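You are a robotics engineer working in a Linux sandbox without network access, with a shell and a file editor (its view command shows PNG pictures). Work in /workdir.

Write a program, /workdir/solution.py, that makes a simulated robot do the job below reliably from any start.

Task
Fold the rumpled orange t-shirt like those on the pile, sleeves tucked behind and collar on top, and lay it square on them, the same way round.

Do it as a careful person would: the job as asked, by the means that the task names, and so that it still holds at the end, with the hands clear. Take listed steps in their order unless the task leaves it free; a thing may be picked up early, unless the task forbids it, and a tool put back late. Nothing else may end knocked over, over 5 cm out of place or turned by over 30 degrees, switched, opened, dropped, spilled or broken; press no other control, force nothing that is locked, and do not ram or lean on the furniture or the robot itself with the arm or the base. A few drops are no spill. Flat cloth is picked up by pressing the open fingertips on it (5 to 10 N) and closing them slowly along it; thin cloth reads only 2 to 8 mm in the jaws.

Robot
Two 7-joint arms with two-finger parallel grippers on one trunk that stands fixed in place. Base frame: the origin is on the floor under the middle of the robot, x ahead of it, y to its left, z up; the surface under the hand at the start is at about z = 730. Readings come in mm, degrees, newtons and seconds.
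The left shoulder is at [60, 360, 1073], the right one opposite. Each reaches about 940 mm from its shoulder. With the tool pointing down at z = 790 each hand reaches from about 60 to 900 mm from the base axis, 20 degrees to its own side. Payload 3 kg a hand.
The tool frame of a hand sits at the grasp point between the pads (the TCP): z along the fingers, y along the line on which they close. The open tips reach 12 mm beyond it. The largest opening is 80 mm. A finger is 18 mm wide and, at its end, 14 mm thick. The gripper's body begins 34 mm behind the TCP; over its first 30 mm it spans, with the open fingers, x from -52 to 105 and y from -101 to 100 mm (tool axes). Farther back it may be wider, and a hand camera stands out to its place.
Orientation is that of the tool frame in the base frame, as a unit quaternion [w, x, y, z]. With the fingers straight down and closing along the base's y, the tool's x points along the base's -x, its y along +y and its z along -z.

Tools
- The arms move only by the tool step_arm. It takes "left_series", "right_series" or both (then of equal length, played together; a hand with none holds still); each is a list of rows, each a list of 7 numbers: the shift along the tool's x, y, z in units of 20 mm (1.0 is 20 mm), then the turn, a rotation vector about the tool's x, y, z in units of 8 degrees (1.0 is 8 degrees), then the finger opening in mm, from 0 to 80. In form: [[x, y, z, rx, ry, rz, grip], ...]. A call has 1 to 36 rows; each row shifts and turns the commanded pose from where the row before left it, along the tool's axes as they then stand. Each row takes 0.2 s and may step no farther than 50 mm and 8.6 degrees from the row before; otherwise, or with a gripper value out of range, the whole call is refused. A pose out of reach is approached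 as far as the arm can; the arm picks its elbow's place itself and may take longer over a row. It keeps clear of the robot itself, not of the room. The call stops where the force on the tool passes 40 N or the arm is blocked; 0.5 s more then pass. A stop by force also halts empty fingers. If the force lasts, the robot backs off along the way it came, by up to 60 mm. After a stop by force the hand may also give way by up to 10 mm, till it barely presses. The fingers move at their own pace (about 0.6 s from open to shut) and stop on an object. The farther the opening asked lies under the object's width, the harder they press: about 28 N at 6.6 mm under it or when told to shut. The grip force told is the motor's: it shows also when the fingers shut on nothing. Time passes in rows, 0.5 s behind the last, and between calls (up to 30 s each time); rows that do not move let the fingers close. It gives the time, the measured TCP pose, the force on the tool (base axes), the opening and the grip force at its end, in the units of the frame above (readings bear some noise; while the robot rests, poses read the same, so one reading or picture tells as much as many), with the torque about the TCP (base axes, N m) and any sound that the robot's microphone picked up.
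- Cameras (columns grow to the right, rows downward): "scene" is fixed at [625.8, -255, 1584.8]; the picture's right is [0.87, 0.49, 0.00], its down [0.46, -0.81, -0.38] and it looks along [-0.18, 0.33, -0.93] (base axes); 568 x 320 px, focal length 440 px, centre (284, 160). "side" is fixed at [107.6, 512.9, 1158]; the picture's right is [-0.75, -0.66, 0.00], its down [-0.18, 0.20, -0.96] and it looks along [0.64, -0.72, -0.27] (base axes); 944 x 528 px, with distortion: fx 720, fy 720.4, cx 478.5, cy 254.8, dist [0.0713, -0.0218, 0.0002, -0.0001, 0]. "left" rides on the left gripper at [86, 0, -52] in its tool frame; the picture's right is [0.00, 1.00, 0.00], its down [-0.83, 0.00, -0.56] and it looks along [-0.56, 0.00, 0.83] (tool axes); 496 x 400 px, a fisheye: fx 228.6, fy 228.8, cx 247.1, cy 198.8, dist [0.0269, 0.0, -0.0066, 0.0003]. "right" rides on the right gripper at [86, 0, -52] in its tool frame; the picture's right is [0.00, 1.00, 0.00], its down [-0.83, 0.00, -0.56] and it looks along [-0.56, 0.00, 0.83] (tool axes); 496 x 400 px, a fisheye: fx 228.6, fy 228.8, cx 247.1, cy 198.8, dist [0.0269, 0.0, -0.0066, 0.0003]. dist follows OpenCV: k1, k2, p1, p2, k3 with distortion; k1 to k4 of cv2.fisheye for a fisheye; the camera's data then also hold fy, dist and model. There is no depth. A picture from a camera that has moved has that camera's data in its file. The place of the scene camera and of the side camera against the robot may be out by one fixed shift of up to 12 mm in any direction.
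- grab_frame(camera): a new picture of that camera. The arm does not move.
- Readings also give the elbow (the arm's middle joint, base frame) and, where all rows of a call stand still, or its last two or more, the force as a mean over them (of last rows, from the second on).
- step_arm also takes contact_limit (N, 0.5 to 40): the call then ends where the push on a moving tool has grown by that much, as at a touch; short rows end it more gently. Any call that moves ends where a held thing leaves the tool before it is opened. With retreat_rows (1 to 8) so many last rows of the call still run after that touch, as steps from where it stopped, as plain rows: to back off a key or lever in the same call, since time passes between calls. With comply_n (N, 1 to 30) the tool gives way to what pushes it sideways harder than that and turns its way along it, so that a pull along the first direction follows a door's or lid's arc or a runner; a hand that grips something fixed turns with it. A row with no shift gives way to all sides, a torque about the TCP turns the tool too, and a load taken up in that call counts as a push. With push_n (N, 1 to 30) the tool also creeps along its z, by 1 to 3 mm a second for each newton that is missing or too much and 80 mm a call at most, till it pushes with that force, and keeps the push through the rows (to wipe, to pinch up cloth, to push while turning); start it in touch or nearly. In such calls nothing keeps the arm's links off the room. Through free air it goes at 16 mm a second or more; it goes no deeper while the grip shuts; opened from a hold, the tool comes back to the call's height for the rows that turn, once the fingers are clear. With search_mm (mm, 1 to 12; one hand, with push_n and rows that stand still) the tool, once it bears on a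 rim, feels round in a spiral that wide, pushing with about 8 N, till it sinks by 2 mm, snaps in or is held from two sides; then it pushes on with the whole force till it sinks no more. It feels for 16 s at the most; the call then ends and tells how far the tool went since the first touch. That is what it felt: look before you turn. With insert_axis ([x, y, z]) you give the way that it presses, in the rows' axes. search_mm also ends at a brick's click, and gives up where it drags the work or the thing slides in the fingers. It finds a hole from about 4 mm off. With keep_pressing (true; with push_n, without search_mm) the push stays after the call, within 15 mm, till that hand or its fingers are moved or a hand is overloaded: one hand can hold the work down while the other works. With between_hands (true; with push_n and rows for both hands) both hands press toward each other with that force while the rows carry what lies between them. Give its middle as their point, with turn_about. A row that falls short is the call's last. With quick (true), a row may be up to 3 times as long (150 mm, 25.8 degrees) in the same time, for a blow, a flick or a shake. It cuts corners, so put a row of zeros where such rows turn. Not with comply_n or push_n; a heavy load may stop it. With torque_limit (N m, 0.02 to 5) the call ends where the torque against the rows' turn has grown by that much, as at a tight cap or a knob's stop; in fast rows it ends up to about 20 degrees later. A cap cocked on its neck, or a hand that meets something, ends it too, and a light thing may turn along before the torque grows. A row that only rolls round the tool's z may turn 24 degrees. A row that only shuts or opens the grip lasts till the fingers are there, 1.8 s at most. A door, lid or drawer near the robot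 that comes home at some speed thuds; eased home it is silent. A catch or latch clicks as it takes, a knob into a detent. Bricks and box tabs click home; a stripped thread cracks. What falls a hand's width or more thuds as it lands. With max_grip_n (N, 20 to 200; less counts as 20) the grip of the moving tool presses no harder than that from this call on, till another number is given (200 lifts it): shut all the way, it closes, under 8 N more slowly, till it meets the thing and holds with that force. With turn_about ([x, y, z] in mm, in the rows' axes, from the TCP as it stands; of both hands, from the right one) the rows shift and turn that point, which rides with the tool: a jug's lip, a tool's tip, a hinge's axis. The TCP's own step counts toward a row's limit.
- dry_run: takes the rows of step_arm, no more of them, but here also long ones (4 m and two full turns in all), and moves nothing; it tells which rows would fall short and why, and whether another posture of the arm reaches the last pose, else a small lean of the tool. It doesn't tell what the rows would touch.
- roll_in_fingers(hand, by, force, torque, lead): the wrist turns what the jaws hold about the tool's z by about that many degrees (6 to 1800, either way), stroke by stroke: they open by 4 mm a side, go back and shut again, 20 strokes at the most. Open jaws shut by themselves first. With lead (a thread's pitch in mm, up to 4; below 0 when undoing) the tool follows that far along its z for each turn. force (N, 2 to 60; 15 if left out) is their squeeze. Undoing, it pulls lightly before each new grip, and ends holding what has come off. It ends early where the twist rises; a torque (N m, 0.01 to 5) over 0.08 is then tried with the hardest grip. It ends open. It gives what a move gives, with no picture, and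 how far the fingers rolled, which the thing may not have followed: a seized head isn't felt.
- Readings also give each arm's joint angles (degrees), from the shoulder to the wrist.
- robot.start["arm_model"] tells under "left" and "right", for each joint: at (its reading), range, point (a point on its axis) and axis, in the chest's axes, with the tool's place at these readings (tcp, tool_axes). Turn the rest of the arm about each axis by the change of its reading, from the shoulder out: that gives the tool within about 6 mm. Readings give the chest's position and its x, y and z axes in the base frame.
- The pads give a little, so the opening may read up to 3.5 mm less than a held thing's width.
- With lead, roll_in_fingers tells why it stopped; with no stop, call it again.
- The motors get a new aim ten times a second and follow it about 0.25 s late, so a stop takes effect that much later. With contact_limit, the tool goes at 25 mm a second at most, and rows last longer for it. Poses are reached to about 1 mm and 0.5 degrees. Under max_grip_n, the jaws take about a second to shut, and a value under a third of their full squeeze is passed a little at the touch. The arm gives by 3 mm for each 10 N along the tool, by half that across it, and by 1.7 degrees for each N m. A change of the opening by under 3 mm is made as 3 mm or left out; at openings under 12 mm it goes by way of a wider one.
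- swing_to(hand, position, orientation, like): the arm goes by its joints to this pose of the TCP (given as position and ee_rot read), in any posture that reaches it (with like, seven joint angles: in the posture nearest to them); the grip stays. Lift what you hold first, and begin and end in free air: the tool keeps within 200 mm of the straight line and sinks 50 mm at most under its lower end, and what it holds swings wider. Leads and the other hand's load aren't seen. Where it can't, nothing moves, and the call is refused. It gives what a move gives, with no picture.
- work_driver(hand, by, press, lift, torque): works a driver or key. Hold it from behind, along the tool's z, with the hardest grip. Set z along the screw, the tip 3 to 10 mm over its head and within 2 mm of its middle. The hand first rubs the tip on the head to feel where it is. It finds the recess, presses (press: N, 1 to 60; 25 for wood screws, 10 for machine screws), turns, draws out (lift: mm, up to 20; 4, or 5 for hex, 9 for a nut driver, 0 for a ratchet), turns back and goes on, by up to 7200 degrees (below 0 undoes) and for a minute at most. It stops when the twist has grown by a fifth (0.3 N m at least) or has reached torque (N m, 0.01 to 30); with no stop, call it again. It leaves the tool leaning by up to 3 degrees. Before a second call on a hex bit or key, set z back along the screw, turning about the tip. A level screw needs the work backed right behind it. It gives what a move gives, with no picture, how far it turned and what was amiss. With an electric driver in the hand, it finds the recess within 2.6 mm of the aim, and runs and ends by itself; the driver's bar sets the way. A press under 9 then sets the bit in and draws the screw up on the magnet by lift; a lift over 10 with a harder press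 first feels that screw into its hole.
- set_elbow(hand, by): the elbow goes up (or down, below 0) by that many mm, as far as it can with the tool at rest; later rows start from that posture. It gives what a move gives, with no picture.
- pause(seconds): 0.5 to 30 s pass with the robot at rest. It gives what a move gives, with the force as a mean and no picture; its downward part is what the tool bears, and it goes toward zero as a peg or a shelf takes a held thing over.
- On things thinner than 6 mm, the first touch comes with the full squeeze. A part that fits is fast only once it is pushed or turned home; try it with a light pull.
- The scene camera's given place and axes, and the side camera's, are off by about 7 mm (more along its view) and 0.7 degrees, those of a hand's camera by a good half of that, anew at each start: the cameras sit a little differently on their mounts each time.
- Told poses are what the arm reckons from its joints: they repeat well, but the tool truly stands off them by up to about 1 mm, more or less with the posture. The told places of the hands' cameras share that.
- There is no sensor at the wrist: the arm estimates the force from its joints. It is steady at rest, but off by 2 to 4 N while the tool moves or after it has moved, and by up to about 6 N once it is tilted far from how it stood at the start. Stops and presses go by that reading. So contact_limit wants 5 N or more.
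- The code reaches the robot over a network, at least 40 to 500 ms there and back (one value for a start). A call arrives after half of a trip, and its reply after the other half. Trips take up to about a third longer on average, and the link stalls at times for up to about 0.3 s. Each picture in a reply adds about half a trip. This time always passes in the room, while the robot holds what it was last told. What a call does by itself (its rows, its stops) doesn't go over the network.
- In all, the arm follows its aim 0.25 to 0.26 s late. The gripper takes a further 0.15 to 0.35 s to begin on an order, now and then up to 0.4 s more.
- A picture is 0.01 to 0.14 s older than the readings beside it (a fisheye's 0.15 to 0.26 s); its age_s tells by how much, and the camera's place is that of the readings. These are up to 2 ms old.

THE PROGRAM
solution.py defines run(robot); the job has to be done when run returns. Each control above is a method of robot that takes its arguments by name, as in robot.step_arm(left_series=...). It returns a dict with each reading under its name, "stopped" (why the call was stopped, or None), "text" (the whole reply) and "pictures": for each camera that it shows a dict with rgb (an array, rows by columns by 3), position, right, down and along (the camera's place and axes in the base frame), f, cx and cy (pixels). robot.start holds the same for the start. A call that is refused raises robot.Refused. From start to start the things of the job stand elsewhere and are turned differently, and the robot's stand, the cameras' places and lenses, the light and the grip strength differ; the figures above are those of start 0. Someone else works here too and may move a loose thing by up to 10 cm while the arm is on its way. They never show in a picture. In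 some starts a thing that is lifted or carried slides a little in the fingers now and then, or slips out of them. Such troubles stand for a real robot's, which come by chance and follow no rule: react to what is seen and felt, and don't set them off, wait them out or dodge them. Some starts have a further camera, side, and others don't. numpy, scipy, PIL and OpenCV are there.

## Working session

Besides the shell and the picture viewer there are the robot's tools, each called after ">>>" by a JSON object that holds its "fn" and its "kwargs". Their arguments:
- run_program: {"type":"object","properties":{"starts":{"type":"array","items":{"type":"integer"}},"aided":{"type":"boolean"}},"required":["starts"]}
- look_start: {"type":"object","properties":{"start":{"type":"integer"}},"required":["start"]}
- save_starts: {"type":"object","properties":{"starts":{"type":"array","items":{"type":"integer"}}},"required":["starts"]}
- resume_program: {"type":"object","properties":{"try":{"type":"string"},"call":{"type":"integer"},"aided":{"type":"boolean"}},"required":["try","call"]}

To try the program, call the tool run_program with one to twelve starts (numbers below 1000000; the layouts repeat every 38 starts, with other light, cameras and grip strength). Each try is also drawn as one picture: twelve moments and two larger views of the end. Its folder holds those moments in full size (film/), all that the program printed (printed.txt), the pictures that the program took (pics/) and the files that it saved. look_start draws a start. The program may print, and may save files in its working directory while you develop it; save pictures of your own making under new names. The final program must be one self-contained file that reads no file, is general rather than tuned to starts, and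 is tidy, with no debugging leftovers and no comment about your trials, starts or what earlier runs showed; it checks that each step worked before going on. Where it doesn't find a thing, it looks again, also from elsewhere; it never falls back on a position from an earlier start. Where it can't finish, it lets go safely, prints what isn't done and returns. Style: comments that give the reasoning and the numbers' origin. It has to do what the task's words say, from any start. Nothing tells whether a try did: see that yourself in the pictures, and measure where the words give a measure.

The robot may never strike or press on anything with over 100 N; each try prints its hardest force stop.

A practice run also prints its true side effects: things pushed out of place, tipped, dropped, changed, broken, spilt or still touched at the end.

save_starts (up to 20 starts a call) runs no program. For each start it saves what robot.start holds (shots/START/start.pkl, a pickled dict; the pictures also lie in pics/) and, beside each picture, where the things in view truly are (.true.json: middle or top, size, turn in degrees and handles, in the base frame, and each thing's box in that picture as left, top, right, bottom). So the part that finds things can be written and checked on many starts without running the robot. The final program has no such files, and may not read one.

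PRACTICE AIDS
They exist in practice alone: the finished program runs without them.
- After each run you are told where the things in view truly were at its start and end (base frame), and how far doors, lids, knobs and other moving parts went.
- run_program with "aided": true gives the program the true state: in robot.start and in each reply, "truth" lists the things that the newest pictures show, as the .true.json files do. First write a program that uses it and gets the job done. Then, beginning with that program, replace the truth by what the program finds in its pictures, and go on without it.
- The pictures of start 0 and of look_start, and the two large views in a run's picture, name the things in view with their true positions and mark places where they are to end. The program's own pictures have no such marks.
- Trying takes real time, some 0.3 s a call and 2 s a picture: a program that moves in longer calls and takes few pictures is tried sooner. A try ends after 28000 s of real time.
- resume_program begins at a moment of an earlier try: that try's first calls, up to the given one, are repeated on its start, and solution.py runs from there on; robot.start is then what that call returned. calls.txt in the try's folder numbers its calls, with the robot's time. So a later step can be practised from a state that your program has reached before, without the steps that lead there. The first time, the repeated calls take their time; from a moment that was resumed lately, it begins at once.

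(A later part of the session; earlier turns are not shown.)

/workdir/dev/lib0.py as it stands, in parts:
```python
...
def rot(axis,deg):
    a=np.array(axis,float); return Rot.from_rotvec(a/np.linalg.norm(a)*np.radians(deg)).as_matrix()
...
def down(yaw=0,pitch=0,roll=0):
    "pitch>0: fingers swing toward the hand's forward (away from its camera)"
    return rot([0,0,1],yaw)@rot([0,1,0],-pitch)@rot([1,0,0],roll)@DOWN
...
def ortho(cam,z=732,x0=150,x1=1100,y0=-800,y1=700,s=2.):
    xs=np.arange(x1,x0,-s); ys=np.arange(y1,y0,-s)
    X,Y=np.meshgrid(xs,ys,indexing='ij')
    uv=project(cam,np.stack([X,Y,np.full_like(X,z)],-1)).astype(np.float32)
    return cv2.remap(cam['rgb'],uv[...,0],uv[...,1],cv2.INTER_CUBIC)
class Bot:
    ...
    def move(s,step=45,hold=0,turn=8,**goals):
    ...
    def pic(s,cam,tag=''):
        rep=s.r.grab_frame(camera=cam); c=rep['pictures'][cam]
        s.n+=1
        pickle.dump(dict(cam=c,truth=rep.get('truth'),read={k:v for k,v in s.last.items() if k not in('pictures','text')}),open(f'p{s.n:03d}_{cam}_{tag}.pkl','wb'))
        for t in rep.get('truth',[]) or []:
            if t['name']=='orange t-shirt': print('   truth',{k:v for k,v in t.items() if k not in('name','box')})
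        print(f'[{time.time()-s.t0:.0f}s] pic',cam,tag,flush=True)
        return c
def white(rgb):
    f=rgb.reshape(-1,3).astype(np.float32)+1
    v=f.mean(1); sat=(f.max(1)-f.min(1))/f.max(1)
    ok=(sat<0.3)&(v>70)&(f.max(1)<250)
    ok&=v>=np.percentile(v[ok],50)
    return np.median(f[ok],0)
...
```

```bash
cd /workdir; for s in 0 9 22; do grep -v truth runs/005_start$s/printed.txt | head -12| cut -c1-220; ls -la --time-style=full-iso runs/005_start$s | awk '{print $7,$9}' | tr '\n' ' '; echo; done
cat > dev/show.py <<'E'
import sys,glob; sys.path.insert(0,'/workdir/dev')
from lib0 import *
fs=[f for a in sys.argv[2:] for f in sorted(glob.glob(a))]
n=int(sys.argv[1]); ims=[]
for f in fs:
    im=pickle.load(open(f,'rb'))['cam']['rgb'] if f.endswith('pkl') else cv2.imread(f)[:,:,::-1]
    if im.shape[1]==496: im=im[::-1,::-1]
    s=min(600/im.shape[1],440/im.shape[0]); im=cv2.resize(im,None,fx=s,fy=s,interpolation=cv2.INTER_AREA)
    o=np.zeros((440,600,3),np.uint8); o[:im.shape[0],:im.shape[1]]=im[:,:,::-1]
    cv2.putText(o,f[-38:],(5,20),0,0.6,(0,255,0),2); ims.append(o)
while len(ims)%n: ims.append(ims[0]*0)
cv2.imwrite('/workdir/view/a.jpg',np.vstack([np.hstack(ims[i:i+n]) for i in range(0,len(ims),n)]))
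E
python3 dev/show.py 3 'runs/005_*/p001*' 'runs/005_*/p002*'
```

```text
[2s t=1.6] step 4 {} stop=None pics=[] | l [592.9, 198.4, 1058.5] F[0.0, -0.3, -0.2] w79.9 g0.0 | r [499.8, -401.0, 1050.1] F[1.7, 0.0, 0.1] w79.9 g0.0
[6s t=5.2] step 14 {} stop=None pics=[] | l [648.4, 76.1, 753.0] F[-1.9, -1.5, 0.6] w50.2 g0.1 | r [499.7, -400.6, 1049.9] F[1.0, -1.3, 0.8] w79.9 g0.0
[17s t=6.9] step 4 {} stop=None pics=[] | l [649.6, 75.8, 744.5] F[-1.2, -2.4, 8.3] w50.2 g0.1 | r [499.8, -400.6, 1050.0] F[1.2, -1.1, 0.6] w79.9 g0.1
[67s t=15.2] step 8 {'push_n': 6} stop=None pics=[] | l [649.4, 75.6, 744.6] F[-3.1, -3.3, 5.6] w3.3 g28.2 | r [499.8, -400.7, 1049.9] F[1.1, -1.0, 0.6] w79.9 g0.1
[125s t=22.1] step 28 {} stop=None pics=[] | l [572.8, 81.0, 1386.7] F[-0.4, -2.0, -1.0] w3.3 g28.6 | r [560.6, -299.7, 1000.4] F[1.0, -0.8, -0.6] w79.9 g0.1
[131s] pic right hang
[136s] pic side hang
[155s t=26.2] step 22 {} stop=None pics=[] | l [571.2, 79.9, 1330.8] F[0.2, -1.2, -2.0] w3.3 g28.1 | r [568.4, -39.3, 1049.0] F[2.4, 0.4, 0.8] w79.9 g0.1
[158s] pic right tail
[166s] pic side tail
tip [762. 292.] [0.83565403 0.54925617]
[183s t=29.9] step 12 {} stop=None pics=[] | l [571.3, 79.9, 1331.1] F[0.3, -0.7, -1.6] w3.3 g28.6 | r [662.3, 130.8, 933.8] F[1.3, -1.4, 1.7] w50.2 g0.1
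  01:29:01.361287905 . 01:25:20.209278577 .. 00:00:00.000000000 calls.txt 01:29:01.353287905 film 00:00:00.000000000 film.png 01:27:31.982212311 p001_right_hang.pkl 01:27:36.825284340 p002_side_hang.pkl 01:27:59.564736360 p003_right_tail.pkl 01:28:06.962319201 p004_side_tail.pkl 01:28:06.936572662 pics 01:28:36.073286839 printed.txt 01:25:20.216367065 solution.py 
[3s t=1.6] step 4 {} stop=None pics=[] | l [515.6, 243.8, 1013.9] F[1.1, -1.3, -2.2] w80.1 g0.1 | r [499.6, -400.0, 1050.4] F[-0.1, 0.1, -0.3] w80.1 g0.0
[10s t=5.3] step 14 {} stop=None pics=[] | l [556.3, 196.2, 753.5] F[0.4, -3.0, 0.3] w50.0 g0.0 | r [499.7, -399.8, 1050.3] F[1.0, -1.0, 0.3] w80.1 g0.0
[19s t=7.0] step 4 {} stop=None pics=[] | l [557.5, 197.5, 744.5] F[-2.1, -0.4, 12.3] w50.4 g1.8 | r [499.7, -399.8, 1050.2] F[1.4, -0.9, 0.5] w80.1 g0.2
[44s t=11.1] step 8 {'push_n': 6} stop=None pics=[] | l [557.4, 197.6, 744.8] F[0.1, -1.7, 5.6] w3.1 g29.9 | r [499.8, -399.8, 1050.2] F[1.6, -0.9, 0.0] w80.1 g0.1
[102s t=17.5] step 28 {} stop=None pics=[] | l [567.0, 85.0, 1394.1] F[1.0, -1.6, -0.6] w3.1 g30.3 | r [559.6, -300.2, 999.6] F[-2.1, 0.0, 0.3] w80.1 g0.1
[107s] pic right hang
[112s] pic side hang
[140s t=22.2] step 22 {} stop=None pics=[] | l [569.7, 79.6, 1336.3] F[1.2, -1.7, -1.1] w3.1 g30.0 | r [568.6, -30.8, 1049.5] F[0.9, -0.5, -0.3] w80.1 g0.1
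[143s] pic right tail
[147s] pic side tail
tip [814. 298.] [0.70113995 0.71302368]
[172s t=25.9] step 13 {} stop=None pics=[] | l [569.6, 79.7, 1336.0] F[0.1, -0.6, -0.2] w3.1 g29.7 | r [671.0, 108.5, 953.6] F[0.3, -0.1, -1.7] w50.0 g0.1
  01:28:51.701287498 . 01:25:20.209278577 .. 00:00:00.000000000 calls.txt 01:28:51.693287497 film 00:00:00.000000000 film.png 01:27:08.006376342 p001_right_hang.pkl 01:27:12.773784082 p002_side_hang.pkl 01:27:43.577649005 p003_right_tail.pkl 01:27:47.841314614 p004_side_tail.pkl 01:27:47.813948695 pics 01:28:26.037286415 printed.txt 01:25:20.046468703 solution.py 
[2s t=2.6] step 6 {} stop=None pics=[] | l [491.4, 219.8, 1036.5] F[0.3, 0.5, -1.0] w79.9 g0.0 | r [500.4, -398.5, 1050.4] F[-1.2, 0.0, -1.0] w79.9 g0.1
[7s t=6.2] step 15 {} stop=None pics=[] | l [678.4, 201.8, 751.7] F[0.2, -0.4, -0.6] w50.0 g0.0 | r [500.5, -398.7, 1050.3] F[-0.8, -0.4, -0.1] w79.9 g0.0
[16s t=7.4] step 3 {} stop=None pics=[] | l [678.6, 202.2, 744.5] F[-0.9, 0.1, 5.1] w50.0 g0.4 | r [500.5, -398.7, 1050.3] F[-0.9, -0.4, -0.2] w79.9 g0.1
[31s t=9.9] step 8 {'push_n': 6} stop=None pics=[] | l [678.6, 201.9, 744.6] F[-1.5, -2.4, 4.9] w3.2 g30.8 | r [500.4, -398.8, 1050.3] F[-0.9, -0.4, -0.2] w79.9 g0.0
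[80s t=16.0] step 29 {} stop=None pics=[] | l [573.8, 85.5, 1388.1] F[-1.8, 0.2, -1.1] w3.2 g30.7 | r [560.0, -300.5, 1000.2] F[1.1, 0.1, -1.3] w79.9 g0.1
[83s] pic right hang
[85s] pic side hang
[110s t=19.6] step 22 {} stop=None pics=[] | l [570.1, 78.3, 1329.7] F[1.1, -0.5, 0.0] w3.2 g30.9 | r [568.4, -40.3, 1048.3] F[-1.3, -0.9, -1.6] w79.9 g0.1
[112s] pic right tail
[115s] pic side tail
tip [804. 298.] [ 0.8606851  -0.50913766]
[146s t=23.2] step 18 {} stop=None pics=[] | l [570.2, 78.4, 1329.5] F[-0.1, 1.0, -1.4] w3.2 g30.5 | r [662.3, 105.0, 954.2] F[-0.6, 0.7, 0.6] w50.0 g0.0
  01:28:23.977286328 . 01:25:20.209278577 .. 00:00:00.000000000 calls.txt 01:28:23.953286327 film 00:00:00.000000000 film.png 01:26:43.634242850 p001_right_hang.pkl 01:26:45.815628030 p002_side_hang.pkl 01:27:13.062882049 p003_right_tail.pkl 01:27:15.677343589 p004_side_tail.pkl 01:27:15.634190098 pics 01:27:54.977928009 printed.txt 01:25:19.488239424 solution.py 
```

View /workdir/view/a.jpg

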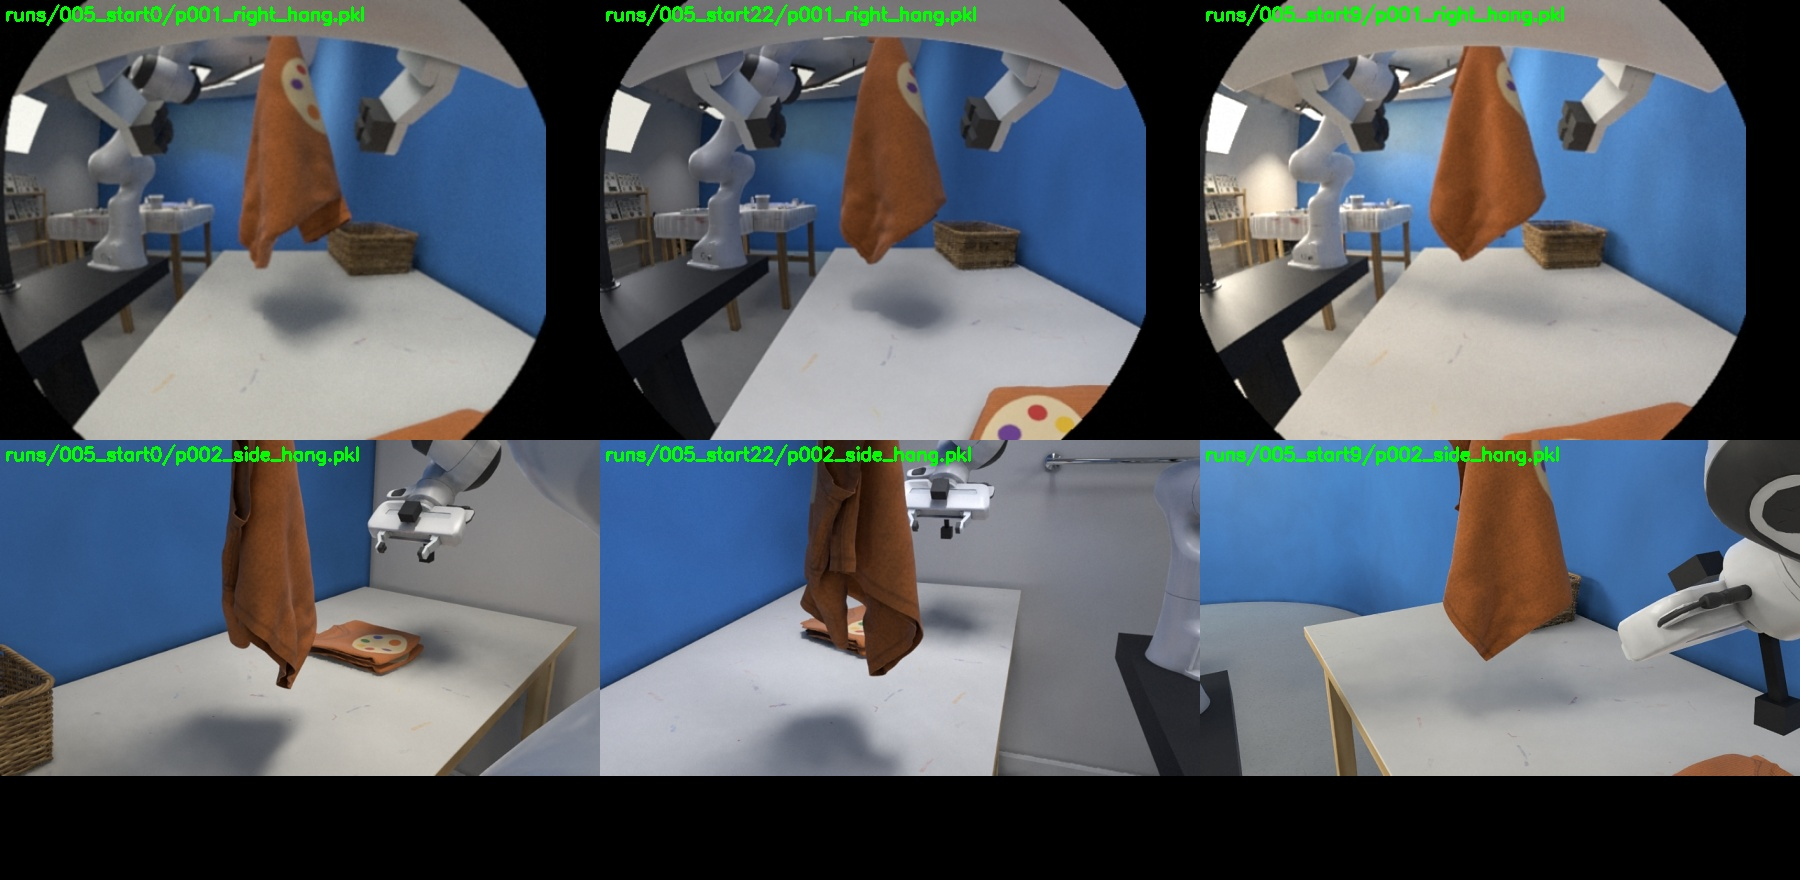

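```bash
cd /workdir; cat dev/lib0.py > solution.py; cat >> solution.py <<'E'
def rows(b,h,goals):
    p,R=b.p(h),b.R(h); out=[]
    for q,Q in goals:
        q=np.array(q,float)
        out.append([*map(float,R.T@(q-p)/20),*map(float,np.degrees(Rot.from_matrix(R.T@Q).as_rotvec())/8),80.]); p,R=q,Q
    return out
def dry(b,tag,**g):
    t=time.time()
    try:
        r=b.r.dry_run(**{h+'_series':rows(b,h,v) for h,v in g.items()})
        print(tag,{k:v for k,v in r.items()},f'{time.time()-t:.1f}s')
    except b.r.Refused as e: print(tag,'refused',e)
def run(robot):
    b=Bot(robot)
    b.move(left=([550,250,950],down(0)),right=([550,-250,950],down(0)))
    print(b.last['text'])
    dry(b,'ok',left=[([600,250,900],down(0))])
    for yl,yr in ((0,0),(-90,90),(90,-90),(-45,45),(-135,135),(-180,180),(45,-45)):
        dry(b,f'sep {yl}',left=[([550,250,900],down(yl/2)),([550,250,900],down(yl)),([550,40,900],down(yl))],right=[([550,-250,900],down(yr/2)),([550,-250,900],down(yr)),([550,-40,900],down(yr))])
    for y in (-500,-300,-100,100,300,500):
        dry(b,f'reach y={y}',left=[([500,y,1000],down(0)),([500,y,745],down(0)),([1100,y,745],down(0))],right=[([300,-750,1200],down(0))]*3)
    for y in (-100,300):
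        dry(b,f'reach tilt y={y}',left=[([500,y,1000],down(0,25)),([500,y,745],down(0,25)),([1100,y,745],down(0,25))],right=[([300,-750,1200],down(0))]*3)
    for y in (-100,100,300,500):
        dry(b,f'near y={y}',left=[([500,y,745],down(0)),([100,y,745],down(0))],right=[([300,-750,1200],down(0))]*2)
    dry(b,'x-line',left=[([800,200,900],down(-90)),([800,150,760],down(-90))],right=[([450,0,900],down(90)),([450,150,760],down(90))])
    dry(b,'x-line2',left=[([800,200,900],down(-90)),([800,0,760],down(-90))],right=[([450,0,900],down(90)),([450,0,760],down(90))])
    dry(b,'x-line3',left=[([450,200,900],down(-90)),([450,0,760],down(-90))],right=[([800,0,900],down(90)),([800,0,760],down(90))])
    dry(b,'pile',left=[([600,0,1000],down(-90)),([850,-300,800],down(-90))],right=[([600,-400,1000],down(90)),([850,-500,800],down(90))])
    dry(b,'pile2',left=[([600,0,1000],down(-90)),([750,-500,800],down(-90))],right=[([600,-500,1000],down(90)),([750,-700,800],down(90))])
    b.move(left=([550,40,950],down(0)),right=([550,-40,950],down(0)))
    print(b.last['text'])
    b.move(left=([550,250,950],down(0)),right=([550,-250,950],down(0)))
    b.move(left=[(None,down(-90)),([550,40,950],)],right=[(None,down(90)),([550,-40,950],)])
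    print(b.last['text'])
    b.pic('side')
    b.move(left=([550,250,950],),right=([550,-250,950],))
    b.move(left=([570,80,1330],down(-60)),right=([560,-300,1000],down(90,50)))
    b.move(left=[([570,80,1330],),([570,250,1130],),([570,480,960],down(-90))],right=([570,-30,1050],down(90,-20)))
    print(b.last['text'])
    b.pic('side')
E
```

```text
(no output)
```

>>> {"fn": "run_program", "kwargs": {"starts": [9], "aided": true}}

```text
start 9: the program ran to its end; ended at 31 s after 34 calls; force stops 1, the hardest at 40 N; side effects: none; picture: runs/006_start9/film.png
truly, at the start (base frame, mm): orange t-shirt middle [545.0, 66.0, 756.0], its own corners (two of the hem, then the upper outer ends) [[488.0, 49.0, 736.0], [519.0, 93.0, 732.0], [551.0, 32.0, 731.0], [558.0, 212.0, 737.0]], the middle of its top edge [589.0, 101.0, 732.0], 21% lying open; folded orange t-shirt middle [682.0, -355.0, 761.0], turned -95.0 degrees; folded orange t-shirt middle [679.0, -369.0, 740.0], turned -98.0 degrees
truly, at the end (base frame, mm): orange t-shirt middle [545.0, 66.0, 756.0], its own corners (two of the hem, then the upper outer ends) [[488.0, 49.0, 736.0], [519.0, 93.0, 732.0], [551.0, 32.0, 731.0], [558.0, 212.0, 737.0]], the middle of its top edge [589.0, 101.0, 732.0], 21% lying open; folded orange t-shirt middle [682.0, -355.0, 761.0], turned -95.0 degrees
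0]
right joints allow a turn about the tool's z of: [180.0, -160.0]
chest position: [0.2, -0.1, 1073.0]
chest axes: [[1.0, -0.0001, -0.0002], [0.0001, 1.0, 0.0], [0.0002, 0.0, 1.0]]
stops so far: 2, the hardest at 40 N
stopped in row 17 (left hand): the arm was blocked (arm near the other arm); the commanded pose is now the measured one
   truth {'centre': [545.0, 66.0, 756.0], 'corners': [[663.0, 90.0, 733.0], [546.0, 216.0, 738.0], [418.0, 45.0, 735.0], [539.0, -67.0, 760.0]], 'top_z': 810.0, 'own_corners': [[488.0, 49.0, 736.0], [519.0, 93.0, 732.0], [551.0, 32.0, 731.0], [558.0, 212.0, 737.0]], 'lies_open': 0.21, 'neck': [589.0, 101.0, 732.0]}
[41s] pic side 
[43s t=24.3] step 5 {} stop=None pics=[] | l [549.7, 250.0, 950.9] F[-0.1, -3.6, -0.3] w80.1 g0.0 | r [549.5, -249.9, 951.1] F[-1.6, 0.0, 1.1] w80.1 g0.0
[46s t=27.4] step 10 {} stop=None pics=[] | l [570.6, 78.0, 1329.5] F[-0.7, -1.4, -0.4] w80.1 g0.0 | r [559.4, -300.5, 1000.1] F[-1.3, 0.7, 1.5] w80.1 g0.0
[49s t=30.1] step 22 {} stop=None pics=[] | l [570.1, 80.7, 1330.3] F[1.3, -0.6, -1.4] w80.1 g0.1 | r [570.0, -44.7, 1046.0] F[2.3, -0.9, -1.3] w80.1 g0.0
t: 30.1
left_position: [570.1, 80.7, 1330.3]
left_ee_rot: [-0.002, 0.501, 0.866, 0.001]
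left_wrist_force: [1.3, -0.6, -1.4]
left_ft_torque: [0.2, 0.16, 0.04]
left_grip_width: 80.1
left_grasp_force: 0.1
left_joint angles: [-22.1, 22.1, 71.0, 64.9, -21.9, 106.7, -19.1]
left_elbow: [222.9, 341.9, 1356.0]
right_position: [570.0, -44.7, 1046.0]
right_ee_rot: [0.103, 0.7, -0.699, 0.101]
right_wrist_force: [2.3, -0.9, -1.3]
right_ft_torque: [0.12, 0.11, -0.09]
right_grip_width: 80.1
right_grasp_force: 0.0
right_joint angles: [20.7, 16.4, 16.8, 99.9, -18.3, 75.6, -46.4]
right_elbow: [205.9, -279.0, 1354.0]
right hand out of reach, approached as far as the arm can: row 9 (row 9: the arm would meet the other arm; short by 15.0 mm and 4.0 degrees)
left joints allow a turn about the tool's z of: [70.0, 0.0]
right joints allow a turn about the tool's z of: [170.0, -170.0]
chest position: [-0.1, 0.2, 1073.0]
chest axes: [[1.0, 0.0001, 0.0001], [-0.0001, 1.0, -0.0002], [-0.0001, 0.0002, 1.0]]
stops so far: 2, the hardest at 40 N
   truth {'centre': [545.0, 66.0, 756.0], 'corners': [[663.0, 90.0, 733.0], [546.0, 216.0, 738.0], [418.0, 45.0, 735.0], [539.0, -67.0, 760.0]], 'top_z': 810.0, 'own_corners': [[488.0, 49.0, 736.0], [519.0, 93.0, 732.0], [551.0, 32.0, 731.0], [558.0, 212.0, 737.0]], 'lies_open': 0.21, 'neck': [589.0, 101.0, 732.0]}
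[50s] pic side
```

```bash
cd /workdir; grep -v -e truth -e torque -e chest -e _force -e _width runs/006_start9/printed.txt | cut -c1-600
```

```text
[1s t=1.3] step 2 {} stop=None pics=[] | l [549.8, 249.4, 949.9] F[2.8, -1.7, -0.2] w80.1 g0.1 | r [550.3, -250.1, 949.3] F[-0.5, 1.1, -0.3] w80.1 g0.1
t: 1.3
left_position: [549.8, 249.4, 949.9]
left_ee_rot: [-0.001, 0.002, 1.0, 0.0]
left_joint angles: [7.7, 2.2, 5.0, 135.5, -0.3, 42.4, 12.7]
left_elbow: [153.0, 339.9, 1386.1]
right_position: [550.3, -250.1, 949.3]
right_ee_rot: [-0.001, 0.0, 1.0, 0.0]
right_joint angles: [8.2, 2.3, 4.4, 135.5, -0.3, 42.3, 12.9]
right_elbow: [152.9, -340.1, 1385.1]
left joints allow a turn about the tool's z of: [220.0, -100.0]
right joints allow a turn about the tool's z of: [100.0, -220.0]
[31s t=15.5] step 5 {} stop=stopped in row 5 (left hand): the force on the tool passed its limit at 40 N (the readings are from after the stop) (hand on the other arm); the commanded pose is now the measured one pics=[] | l [550.5, 104.3, 949.9] F[3.4, -0.7, 0.6] w80.1 g0.1 | r [549.0, -102.7, 950.6] F[-0.7, -1.8, 0.4] w80.1 g0.0
t: 15.5
left_position: [550.5, 104.3, 949.9]
left_ee_rot: [-0.003, -0.001, 1.0, 0.002]
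left_joint angles: [-33.2, 21.4, 62.7, 123.8, -25.4, 49.3, 45.2]
left_elbow: [226.0, 381.2, 1353.1]
right_position: [549.0, -102.7, 950.6]
right_ee_rot: [-0.003, 0.002, 1.0, -0.001]
right_joint angles: [16.9, 10.1, 11.0, 125.0, -2.6, 45.5, 29.7]
right_elbow: [185.0, -306.1, 1370.0]
left joints allow a turn about the tool's z of: [280.0, -80.0]
right joints allow a turn about the tool's z of: [90.0, -240.0]
stops so far: 1, the hardest at 40 N
stopped in row 5 (left hand): the force on the tool passed its limit at 40 N (the readings are from after the stop) (hand on the other arm); the commanded pose is now the measured one
[34s t=17.2] step 4 {} stop=None pics=[] | l [550.4, 249.3, 949.7] F[1.0, -1.9, 0.7] w80.1 g0.1 | r [550.0, -251.3, 950.2] F[-0.6, 0.1, 0.1] w80.1 g0.0
[40s t=21.7] step 17 {} stop=stopped in row 17 (left hand): the arm was blocked (arm near the other arm); the commanded pose is now the measured one pics=[] | l [551.4, 67.9, 949.0] F[1.9, -2.0, 0.0] w80.1 g0.0 | r [551.0, -66.0, 948.0] F[0.2, -0.5, 0.0] w80.1 g0.1
t: 21.7
left_position: [551.4, 67.9, 949.0]
left_ee_rot: [-0.004, 0.705, 0.709, -0.001]
left_joint angles: [-32.8, 31.5, 68.1, 118.8, -36.3, 54.9, -34.6]
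left_elbow: [262.1, 398.9, 1326.1]
right_position: [551.0, -66.0, 948.0]
right_ee_rot: [-0.004, -0.705, 0.709, -0.001]
right_joint angles: [17.1, 13.4, 14.3, 120.8, -4.9, 46.7, -55.3]
right_elbow: [199.2, -295.9, 1361.7]
left joints allow a turn about the tool's z of: [190.0, -160.0]
right joints allow a turn about the tool's z of: [180.0, -160.0]
stops so far: 2, the hardest at 40 N
stopped in row 17 (left hand): the arm was blocked (arm near the other arm); the commanded pose is now the measured one
[41s] pic side 
[43s t=24.3] step 5 {} stop=None pics=[] | l [549.7, 250.0, 950.9] F[-0.1, -3.6, -0.3] w80.1 g0.0 | r [549.5, -249.9, 951.1] F[-1.6, 0.0, 1.1] w80.1 g0.0
[46s t=27.4] step 10 {} stop=None pics=[] | l [570.6, 78.0, 1329.5] F[-0.7, -1.4, -0.4] w80.1 g0.0 | r [559.4, -300.5, 1000.1] F[-1.3, 0.7, 1.5] w80.1 g0.0
[49s t=30.1] step 22 {} stop=None pics=[] | l [570.1, 80.7, 1330.3] F[1.3, -0.6, -1.4] w80.1 g0.1 | r [570.0, -44.7, 1046.0] F[2.3, -0.9, -1.3] w80.1 g0.0
t: 30.1
left_position: [570.1, 80.7, 1330.3]
left_ee_rot: [-0.002, 0.501, 0.866, 0.001]
left_joint angles: [-22.1, 22.1, 71.0, 64.9, -21.9, 106.7, -19.1]
left_elbow: [222.9, 341.9, 1356.0]
right_position: [570.0, -44.7, 1046.0]
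right_ee_rot: [0.103, 0.7, -0.699, 0.101]
right_joint angles: [20.7, 16.4, 16.8, 99.9, -18.3, 75.6, -46.4]
right_elbow: [205.9, -279.0, 1354.0]
right hand out of reach, approached as far as the arm can: row 9 (row 9: the arm would meet the other arm; short by 15.0 mm and 4.0 degrees)
left joints allow a turn about the tool's z of: [70.0, 0.0]
right joints allow a turn about the tool's z of: [170.0, -170.0]
stops so far: 2, the hardest at 40 N
[50s] pic side 
```

```bash
cd /workdir; grep -E "^(ok|sep|reach|near|x-line|pile)" runs/006_start9/printed.txt | head -1 | cut -c1-1500; grep -E "^(ok|sep|reach|near|x-line|pile)" runs/006_start9/printed.txt | python3 -c "
import sys,re
for l in sys.stdin:
    m=re.search(r\"'text': ['\\\"](.*?)['\\\"], '\",l)
    print(l[:l.find('{')], m.group(1)[:700] if m else l[:300], l[-6:].strip())
"
```

```text
ok {'stopped': None, 'text': 'every row is in reach', 'every row is in reach': '', 'truth': [{'name': 'orange t-shirt', 'centre': [545.0, 66.0, 756.0], 'corners': [[663.0, 90.0, 733.0], [546.0, 216.0, 738.0], [418.0, 45.0, 735.0], [539.0, -67.0, 760.0]], 'top_z': 810.0, 'own_corners': [[488.0, 49.0, 736.0], [519.0, 93.0, 732.0], [551.0, 32.0, 731.0], [558.0, 212.0, 737.0]], 'lies_open': 0.21, 'neck': [589.0, 101.0, 732.0]}, {'name': 'folded orange t-shirt', 'centre': [682.0, -355.0, 761.0], 'size': [215.0, 244.0, 21.0], 'yaw': -95.0, 'tilt': 0, 'foot_top_z': [751.0, 771.0]}, {'name': 'folded orange t-shirt', 'centre': [679.0, -369.0, 740.0], 'size': [215.0, 244.0, 21.0], 'yaw': -98.0, 'tilt': 0, 'foot_top_z': [728.0, 752.0]}], 'pictures': {}} 0.3s
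ok  every row is in reach 0.3s
sep 0  every row is in reach 0.9s
sep -90  every row is in reach 1.5s
sep 90  left hand would fall short: row 3 (row 3: the arm would meet the other arm; short by 35.0 mm and 0.0 degrees; another posture of the arm reaches the last pose)\nright hand would fall short: row 3 (row 3: the arm would meet the other arm; short by 33.0 mm and 0.0 degrees; another posture of the arm reaches the last pose) 2.0s
sep -45  every row is in reach 1.1s
sep -135  every row is in reach 1.4s
sep -180  every row is in reach 1.7s
sep 45  every row is in reach 0.9s
reach y=-500  left hand would fall short: row 1, 2, 3 (row 1: the arm is stretched; short by 206.0 mm and 0.0 degrees; no clear posture reaches the last pose from here) 1.1s
reach y=-300  left hand would fall short: row 3 (row 3: the arm is stretched; short by 594.0 mm and 0.0 degrees; no clear posture reaches the last pose from here) 1.3s
reach y=-100  left hand would fall short: row 3 (row 3: the arm is stretched; short by 389.0 mm and 0.0 degrees; no clear posture reaches the last pose from here) 1.3s
reach y=100  left hand would fall short: row 3 (row 3: the arm is stretched; short by 287.0 mm and 0.0 degrees; no clear posture reaches the last pose from here) 1.0s
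reach y=300  left hand would fall short: row 3 (row 3: the arm is stretched; short by 245.0 mm and 0.0 degrees; no clear posture reaches the last pose from here) 1.0s
reach y=500  left hand would fall short: row 3 (row 3: the arm is stretched; short by 255.0 mm and 0.0 degrees; no clear posture reaches the last pose from here) 1.1s
reach tilt y=-100  left hand would fall short: row 3 (row 3: the arm is stretched; short by 322.0 mm and 0.0 degrees; no clear posture reaches the last pose from here) 1.1s
reach tilt y=300  left hand would fall short: row 3 (row 3: the arm is stretched; short by 179.0 mm and 0.0 degrees; no clear posture reaches the last pose from here) 1.0s
near y=-100  left hand would fall short: row 2 (row 2: the arm would meet the robot's body; short by 71.0 mm and 0.0 degrees; no clear posture reaches the last pose from here) 1.0s
near y=100  left hand would fall short: row 2 (row 2: the arm would meet the robot's body; short by 73.0 mm and 0.0 degrees; no clear posture reaches the last pose from here) 0.8s
near y=300  left hand would fall short: row 2 (row 2: the arm would meet the robot's body; short by 161.0 mm and 0.0 degrees; no clear posture reaches the last pose from here) 0.8s
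near y=500  left hand would fall short: row 2 (row 2: the arm would meet the robot's body; short by 74.0 mm and 0.0 degrees; no clear posture reaches the last pose from here) 0.9s
x-line  every row is in reach 0.3s
x-line2  left hand would fall short: row 2 (row 2: the arm is stretched; short by 54.0 mm and 0.0 degrees; no clear posture reaches the last pose from here) 0.7s
x-line3  right hand would fall short: row 1, 2 (row 1: the arm is stretched; short by 17.0 mm and 4.0 degrees; no clear posture reaches the last pose from here) 0.9s
pile  left hand would fall short: row 2 (row 2: the arm is stretched; short by 257.0 mm and 0.0 degrees; no clear posture reaches the last pose from here) 0.8s
pile2  left hand would fall short: row 2 (row 2: the arm is stretched; short by 356.0 mm and 0.0 degrees; no clear posture reaches the last pose from here) 1.2s
```

```bash
cd /workdir; cat > dev/v4.py <<'E'
import sys; sys.path.insert(0,'dev')
from lib0 import *
import json,glob
out={}
for s in range(38):
    d=pickle.load(open(f'shots/{s}/start.pkl','rb'))
    th={}
    for f in glob.glob(f'shots/{s}/pics/*.true.json'):
        for t in json.load(open(f))['things']: th[(t['name'],t['centre'][2])]=t
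    cam=d['pictures']['right']; o=ortho(cam,730,100,1250,-1000,850,2.).astype(np.float32)+1
    y=d['right_position'][1]; j=int((850-y)/2)
    blue=np.median(o[:,j-20:j+20,2]/o[:,j-20:j+20,0],1)>1.5
    far=1250-2*np.nonzero(blue)[0].max()
    cam=d['pictures']['left']; o=ortho(cam,730,100,1250,-1000,850,2.); w=white(cam['rgb'])
    f=(cv2.GaussianBlur(o.astype(np.float32),(0,0),2)+3)/(w+3); a=np.log(f[...,0]/f[...,1]); b=np.log(f[...,1]/f[...,2])
    m=(a>0.12)&(a<0.32)&(b>0.22)&(f[...,0]>.1); m=cv2.morphologyEx(m.astype(np.uint8),cv2.MORPH_OPEN,np.ones((15,15)))
    n,lab,st,ce=cv2.connectedComponentsWithStats(m); i=1+np.argmax(st[1:,4])
    by=850-2*(st[i,0]+st[i,2]); bx=1250-2*(st[i,1]+st[i,3])
    p=th.get(('folded orange t-shirt',761.0),{'centre':[730,-420],'yaw':-80}); yaw=p['yaw']+90
    c=np.array(p['centre'][:2]); R=rot([0,0,1],yaw)[:2,:2]; cs=c+np.array([[122,107],[122,-107],[-122,-107],[-122,107]])@R.T
    print(s,'near',far-705,'far',far,'basket x>',bx,'y>',by,'pile',c,yaw,'ymax',cs[:,1].max().round(),'gap',by-cs[:,1].max().round(),'collar reach',np.linalg.norm(c+R@[122,0]-[60,-360]).round(), th.get(('wash basket',795.),{}).get('centre'))
E
python3 dev/v4.py
```

```text
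0 near 333 far 1038 basket x> 790 y> 308 pile [ 686. -355.] 1.0 ymax -246.0 gap 554.0 collar reach 748.0 None
1 near 425 far 1130 basket x> 896 y> 346 pile [ 703. -377.] 31.0 ymax -222.0 gap 568.0 collar reach 749.0 None
2 near 453 far 1158 basket x> 900 y> 452 pile [ 668. -204.] -28.0 ymax -52.0 gap 504.0 collar reach 722.0 None
3 near 275 far 980 basket x> 748 y> 196 pile [ 583. -421.] 18.0 ymax -282.0 gap 478.0 collar reach 639.0 [845.0, 360.0, 795.0]
4 near 319 far 1024 basket x> 792 y> 194 pile [ 672. -410.] -18.0 ymax -271.0 gap 465.0 collar reach 733.0 None
5 near 375 far 1080 basket x> 830 y> 140 pile [ 625. -501.] 5.0 ymax -384.0 gap 524.0 collar reach 699.0 None
6 near 189 far 894 basket x> 636 y> 100 pile [ 484. -540.] 10.0 ymax -413.0 gap 513.0 collar reach 567.0 None
7 near 379 far 1084 basket x> 840 y> 284 pile [ 614. -321.] -31.0 ymax -166.0 gap 450.0 collar reach 659.0 None
8 near 291 far 996 basket x> 742 y> 354 pile [ 668. -239.] -2.0 ymax -128.0 gap 482.0 collar reach 739.0 [845.0, 510.0, 795.0]
9 near 337 far 1042 basket x> 796 y> 350 pile [ 682. -355.] -5.0 ymax -238.0 gap 588.0 collar reach 744.0 None
10 near 185 far 890 basket x> 646 y> 404 pile [ 381. -311.] -3.0 ymax -198.0 gap 602.0 collar reach 445.0 [745.0, 560.0, 795.0]
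11 near 485 far 1190 basket x> 946 y> 404 pile [ 801. -301.] -28.0 ymax -149.0 gap 553.0 collar reach 849.0 None
12 near 331 far 1036 basket x> 796 y> 204 pile [ 730 -420] 10 ymax -293.0 gap 497.0 collar reach 791.0 None
13 near 351 far 1056 basket x> 812 y> 152 pile [ 650. -586.] 16.0 ymax -450.0 gap 602.0 collar reach 733.0 None
14 near 237 far 942 basket x> 690 y> 248 pile [ 490. -420.] -8.0 ymax -297.0 gap 545.0 collar reach 556.0 [795.0, 410.0, 795.0]
15 near 329 far 1034 basket x> 790 y> 244 pile [ 576. -468.] 14.0 ymax -335.0 gap 579.0 collar reach 639.0 None
16 near 377 far 1082 basket x> 842 y> 202 pile [ 568. -424.] 1.0 ymax -315.0 gap 517.0 collar reach 633.0 None
17 near 195 far 900 basket x> 638 y> 302 pile [ 405. -424.] 21.0 ymax -280.0 gap 582.0 collar reach 459.0 [745.0, 460.0, 795.0]
18 near 253 far 958 basket x> 692 y> 150 pile [ 482. -465.] -22.0 ymax -320.0 gap 470.0 collar reach 556.0 None
19 near 397 far 1102 basket x> 850 y> 302 pile [ 733. -364.] 12.0 ymax -234.0 gap 536.0 collar reach 793.0 None
20 near 379 far 1084 basket x> 842 y> 304 pile [ 638. -348.] -3.0 ymax -235.0 gap 539.0 collar reach 700.0 None
21 near 445 far 1150 basket x> 894 y> 348 pile [ 760. -403.] 16.0 ymax -267.0 gap 615.0 collar reach 817.0 None
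22 near 385 far 1090 basket x> 844 y> 354 pile [ 746. -331.] -27.0 ymax -180.0 gap 534.0 collar reach 795.0 None
23 near 293 far 998 basket x> 742 y> 254 pile [ 588. -497.] -19.0 ymax -356.0 gap 610.0 collar reach 667.0 None
24 near 283 far 988 basket x> 740 y> 244 pile [ 668. -465.] -16.0 ymax -329.0 gap 573.0 collar reach 738.0 None
25 near 239 far 944 basket x> 694 y> 346 pile [ 459. -276.] -28.0 ymax -124.0 gap 470.0 collar reach 507.0 None
26 near 233 far 938 basket x> 688 y> 346 pile [ 479. -245.] 10.0 ymax -118.0 gap 464.0 collar reach 556.0 None
27 near 287 far 992 basket x> 744 y> 302 pile [ 626. -390.] -18.0 ymax -251.0 gap 553.0 collar reach 685.0 [845.0, 460.0, 795.0]
28 near 185 far 890 basket x> 642 y> 410 pile [ 391. -209.] -12.0 ymax -79.0 gap 489.0 collar reach 468.0 None
29 near 245 far 950 basket x> 682 y> 254 pile [ 580. -500.] -11.0 ymax -372.0 gap 626.0 collar reach 660.0 [795.0, 410.0, 795.0]
30 near 383 far 1088 basket x> 848 y> 302 pile [ 763. -345.] -2.0 ymax -234.0 gap 536.0 collar reach 825.0 None
31 near 337 far 1042 basket x> 802 y> 304 pile [ 631. -445.] -7.0 ymax -324.0 gap 628.0 collar reach 699.0 None
32 near 383 far 1088 basket x> 852 y> 254 pile [ 718. -432.] -27.0 ymax -281.0 gap 535.0 collar reach 777.0 None
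33 near 403 far 1108 basket x> 844 y> 304 pile [ 749. -349.] -29.0 ymax -196.0 gap 500.0 collar reach 797.0 None
34 near 395 far 1100 basket x> 850 y> 290 pile [ 592. -444.] 19.0 ymax -303.0 gap 593.0 collar reach 649.0 None
35 near 329 far 1034 basket x> 792 y> 350 pile [ 680. -269.] -20.0 ymax -127.0 gap 477.0 collar reach 736.0 None
36 near 377 far 1082 basket x> 854 y> 300 pile [ 692. -453.] 24.0 ymax -306.0 gap 606.0 collar reach 745.0 None
37 near 339 far 1044 basket x> 796 y> 282 pile [ 647. -403.] 8.0 ymax -280.0 gap 562.0 collar reach 708.0 None
```

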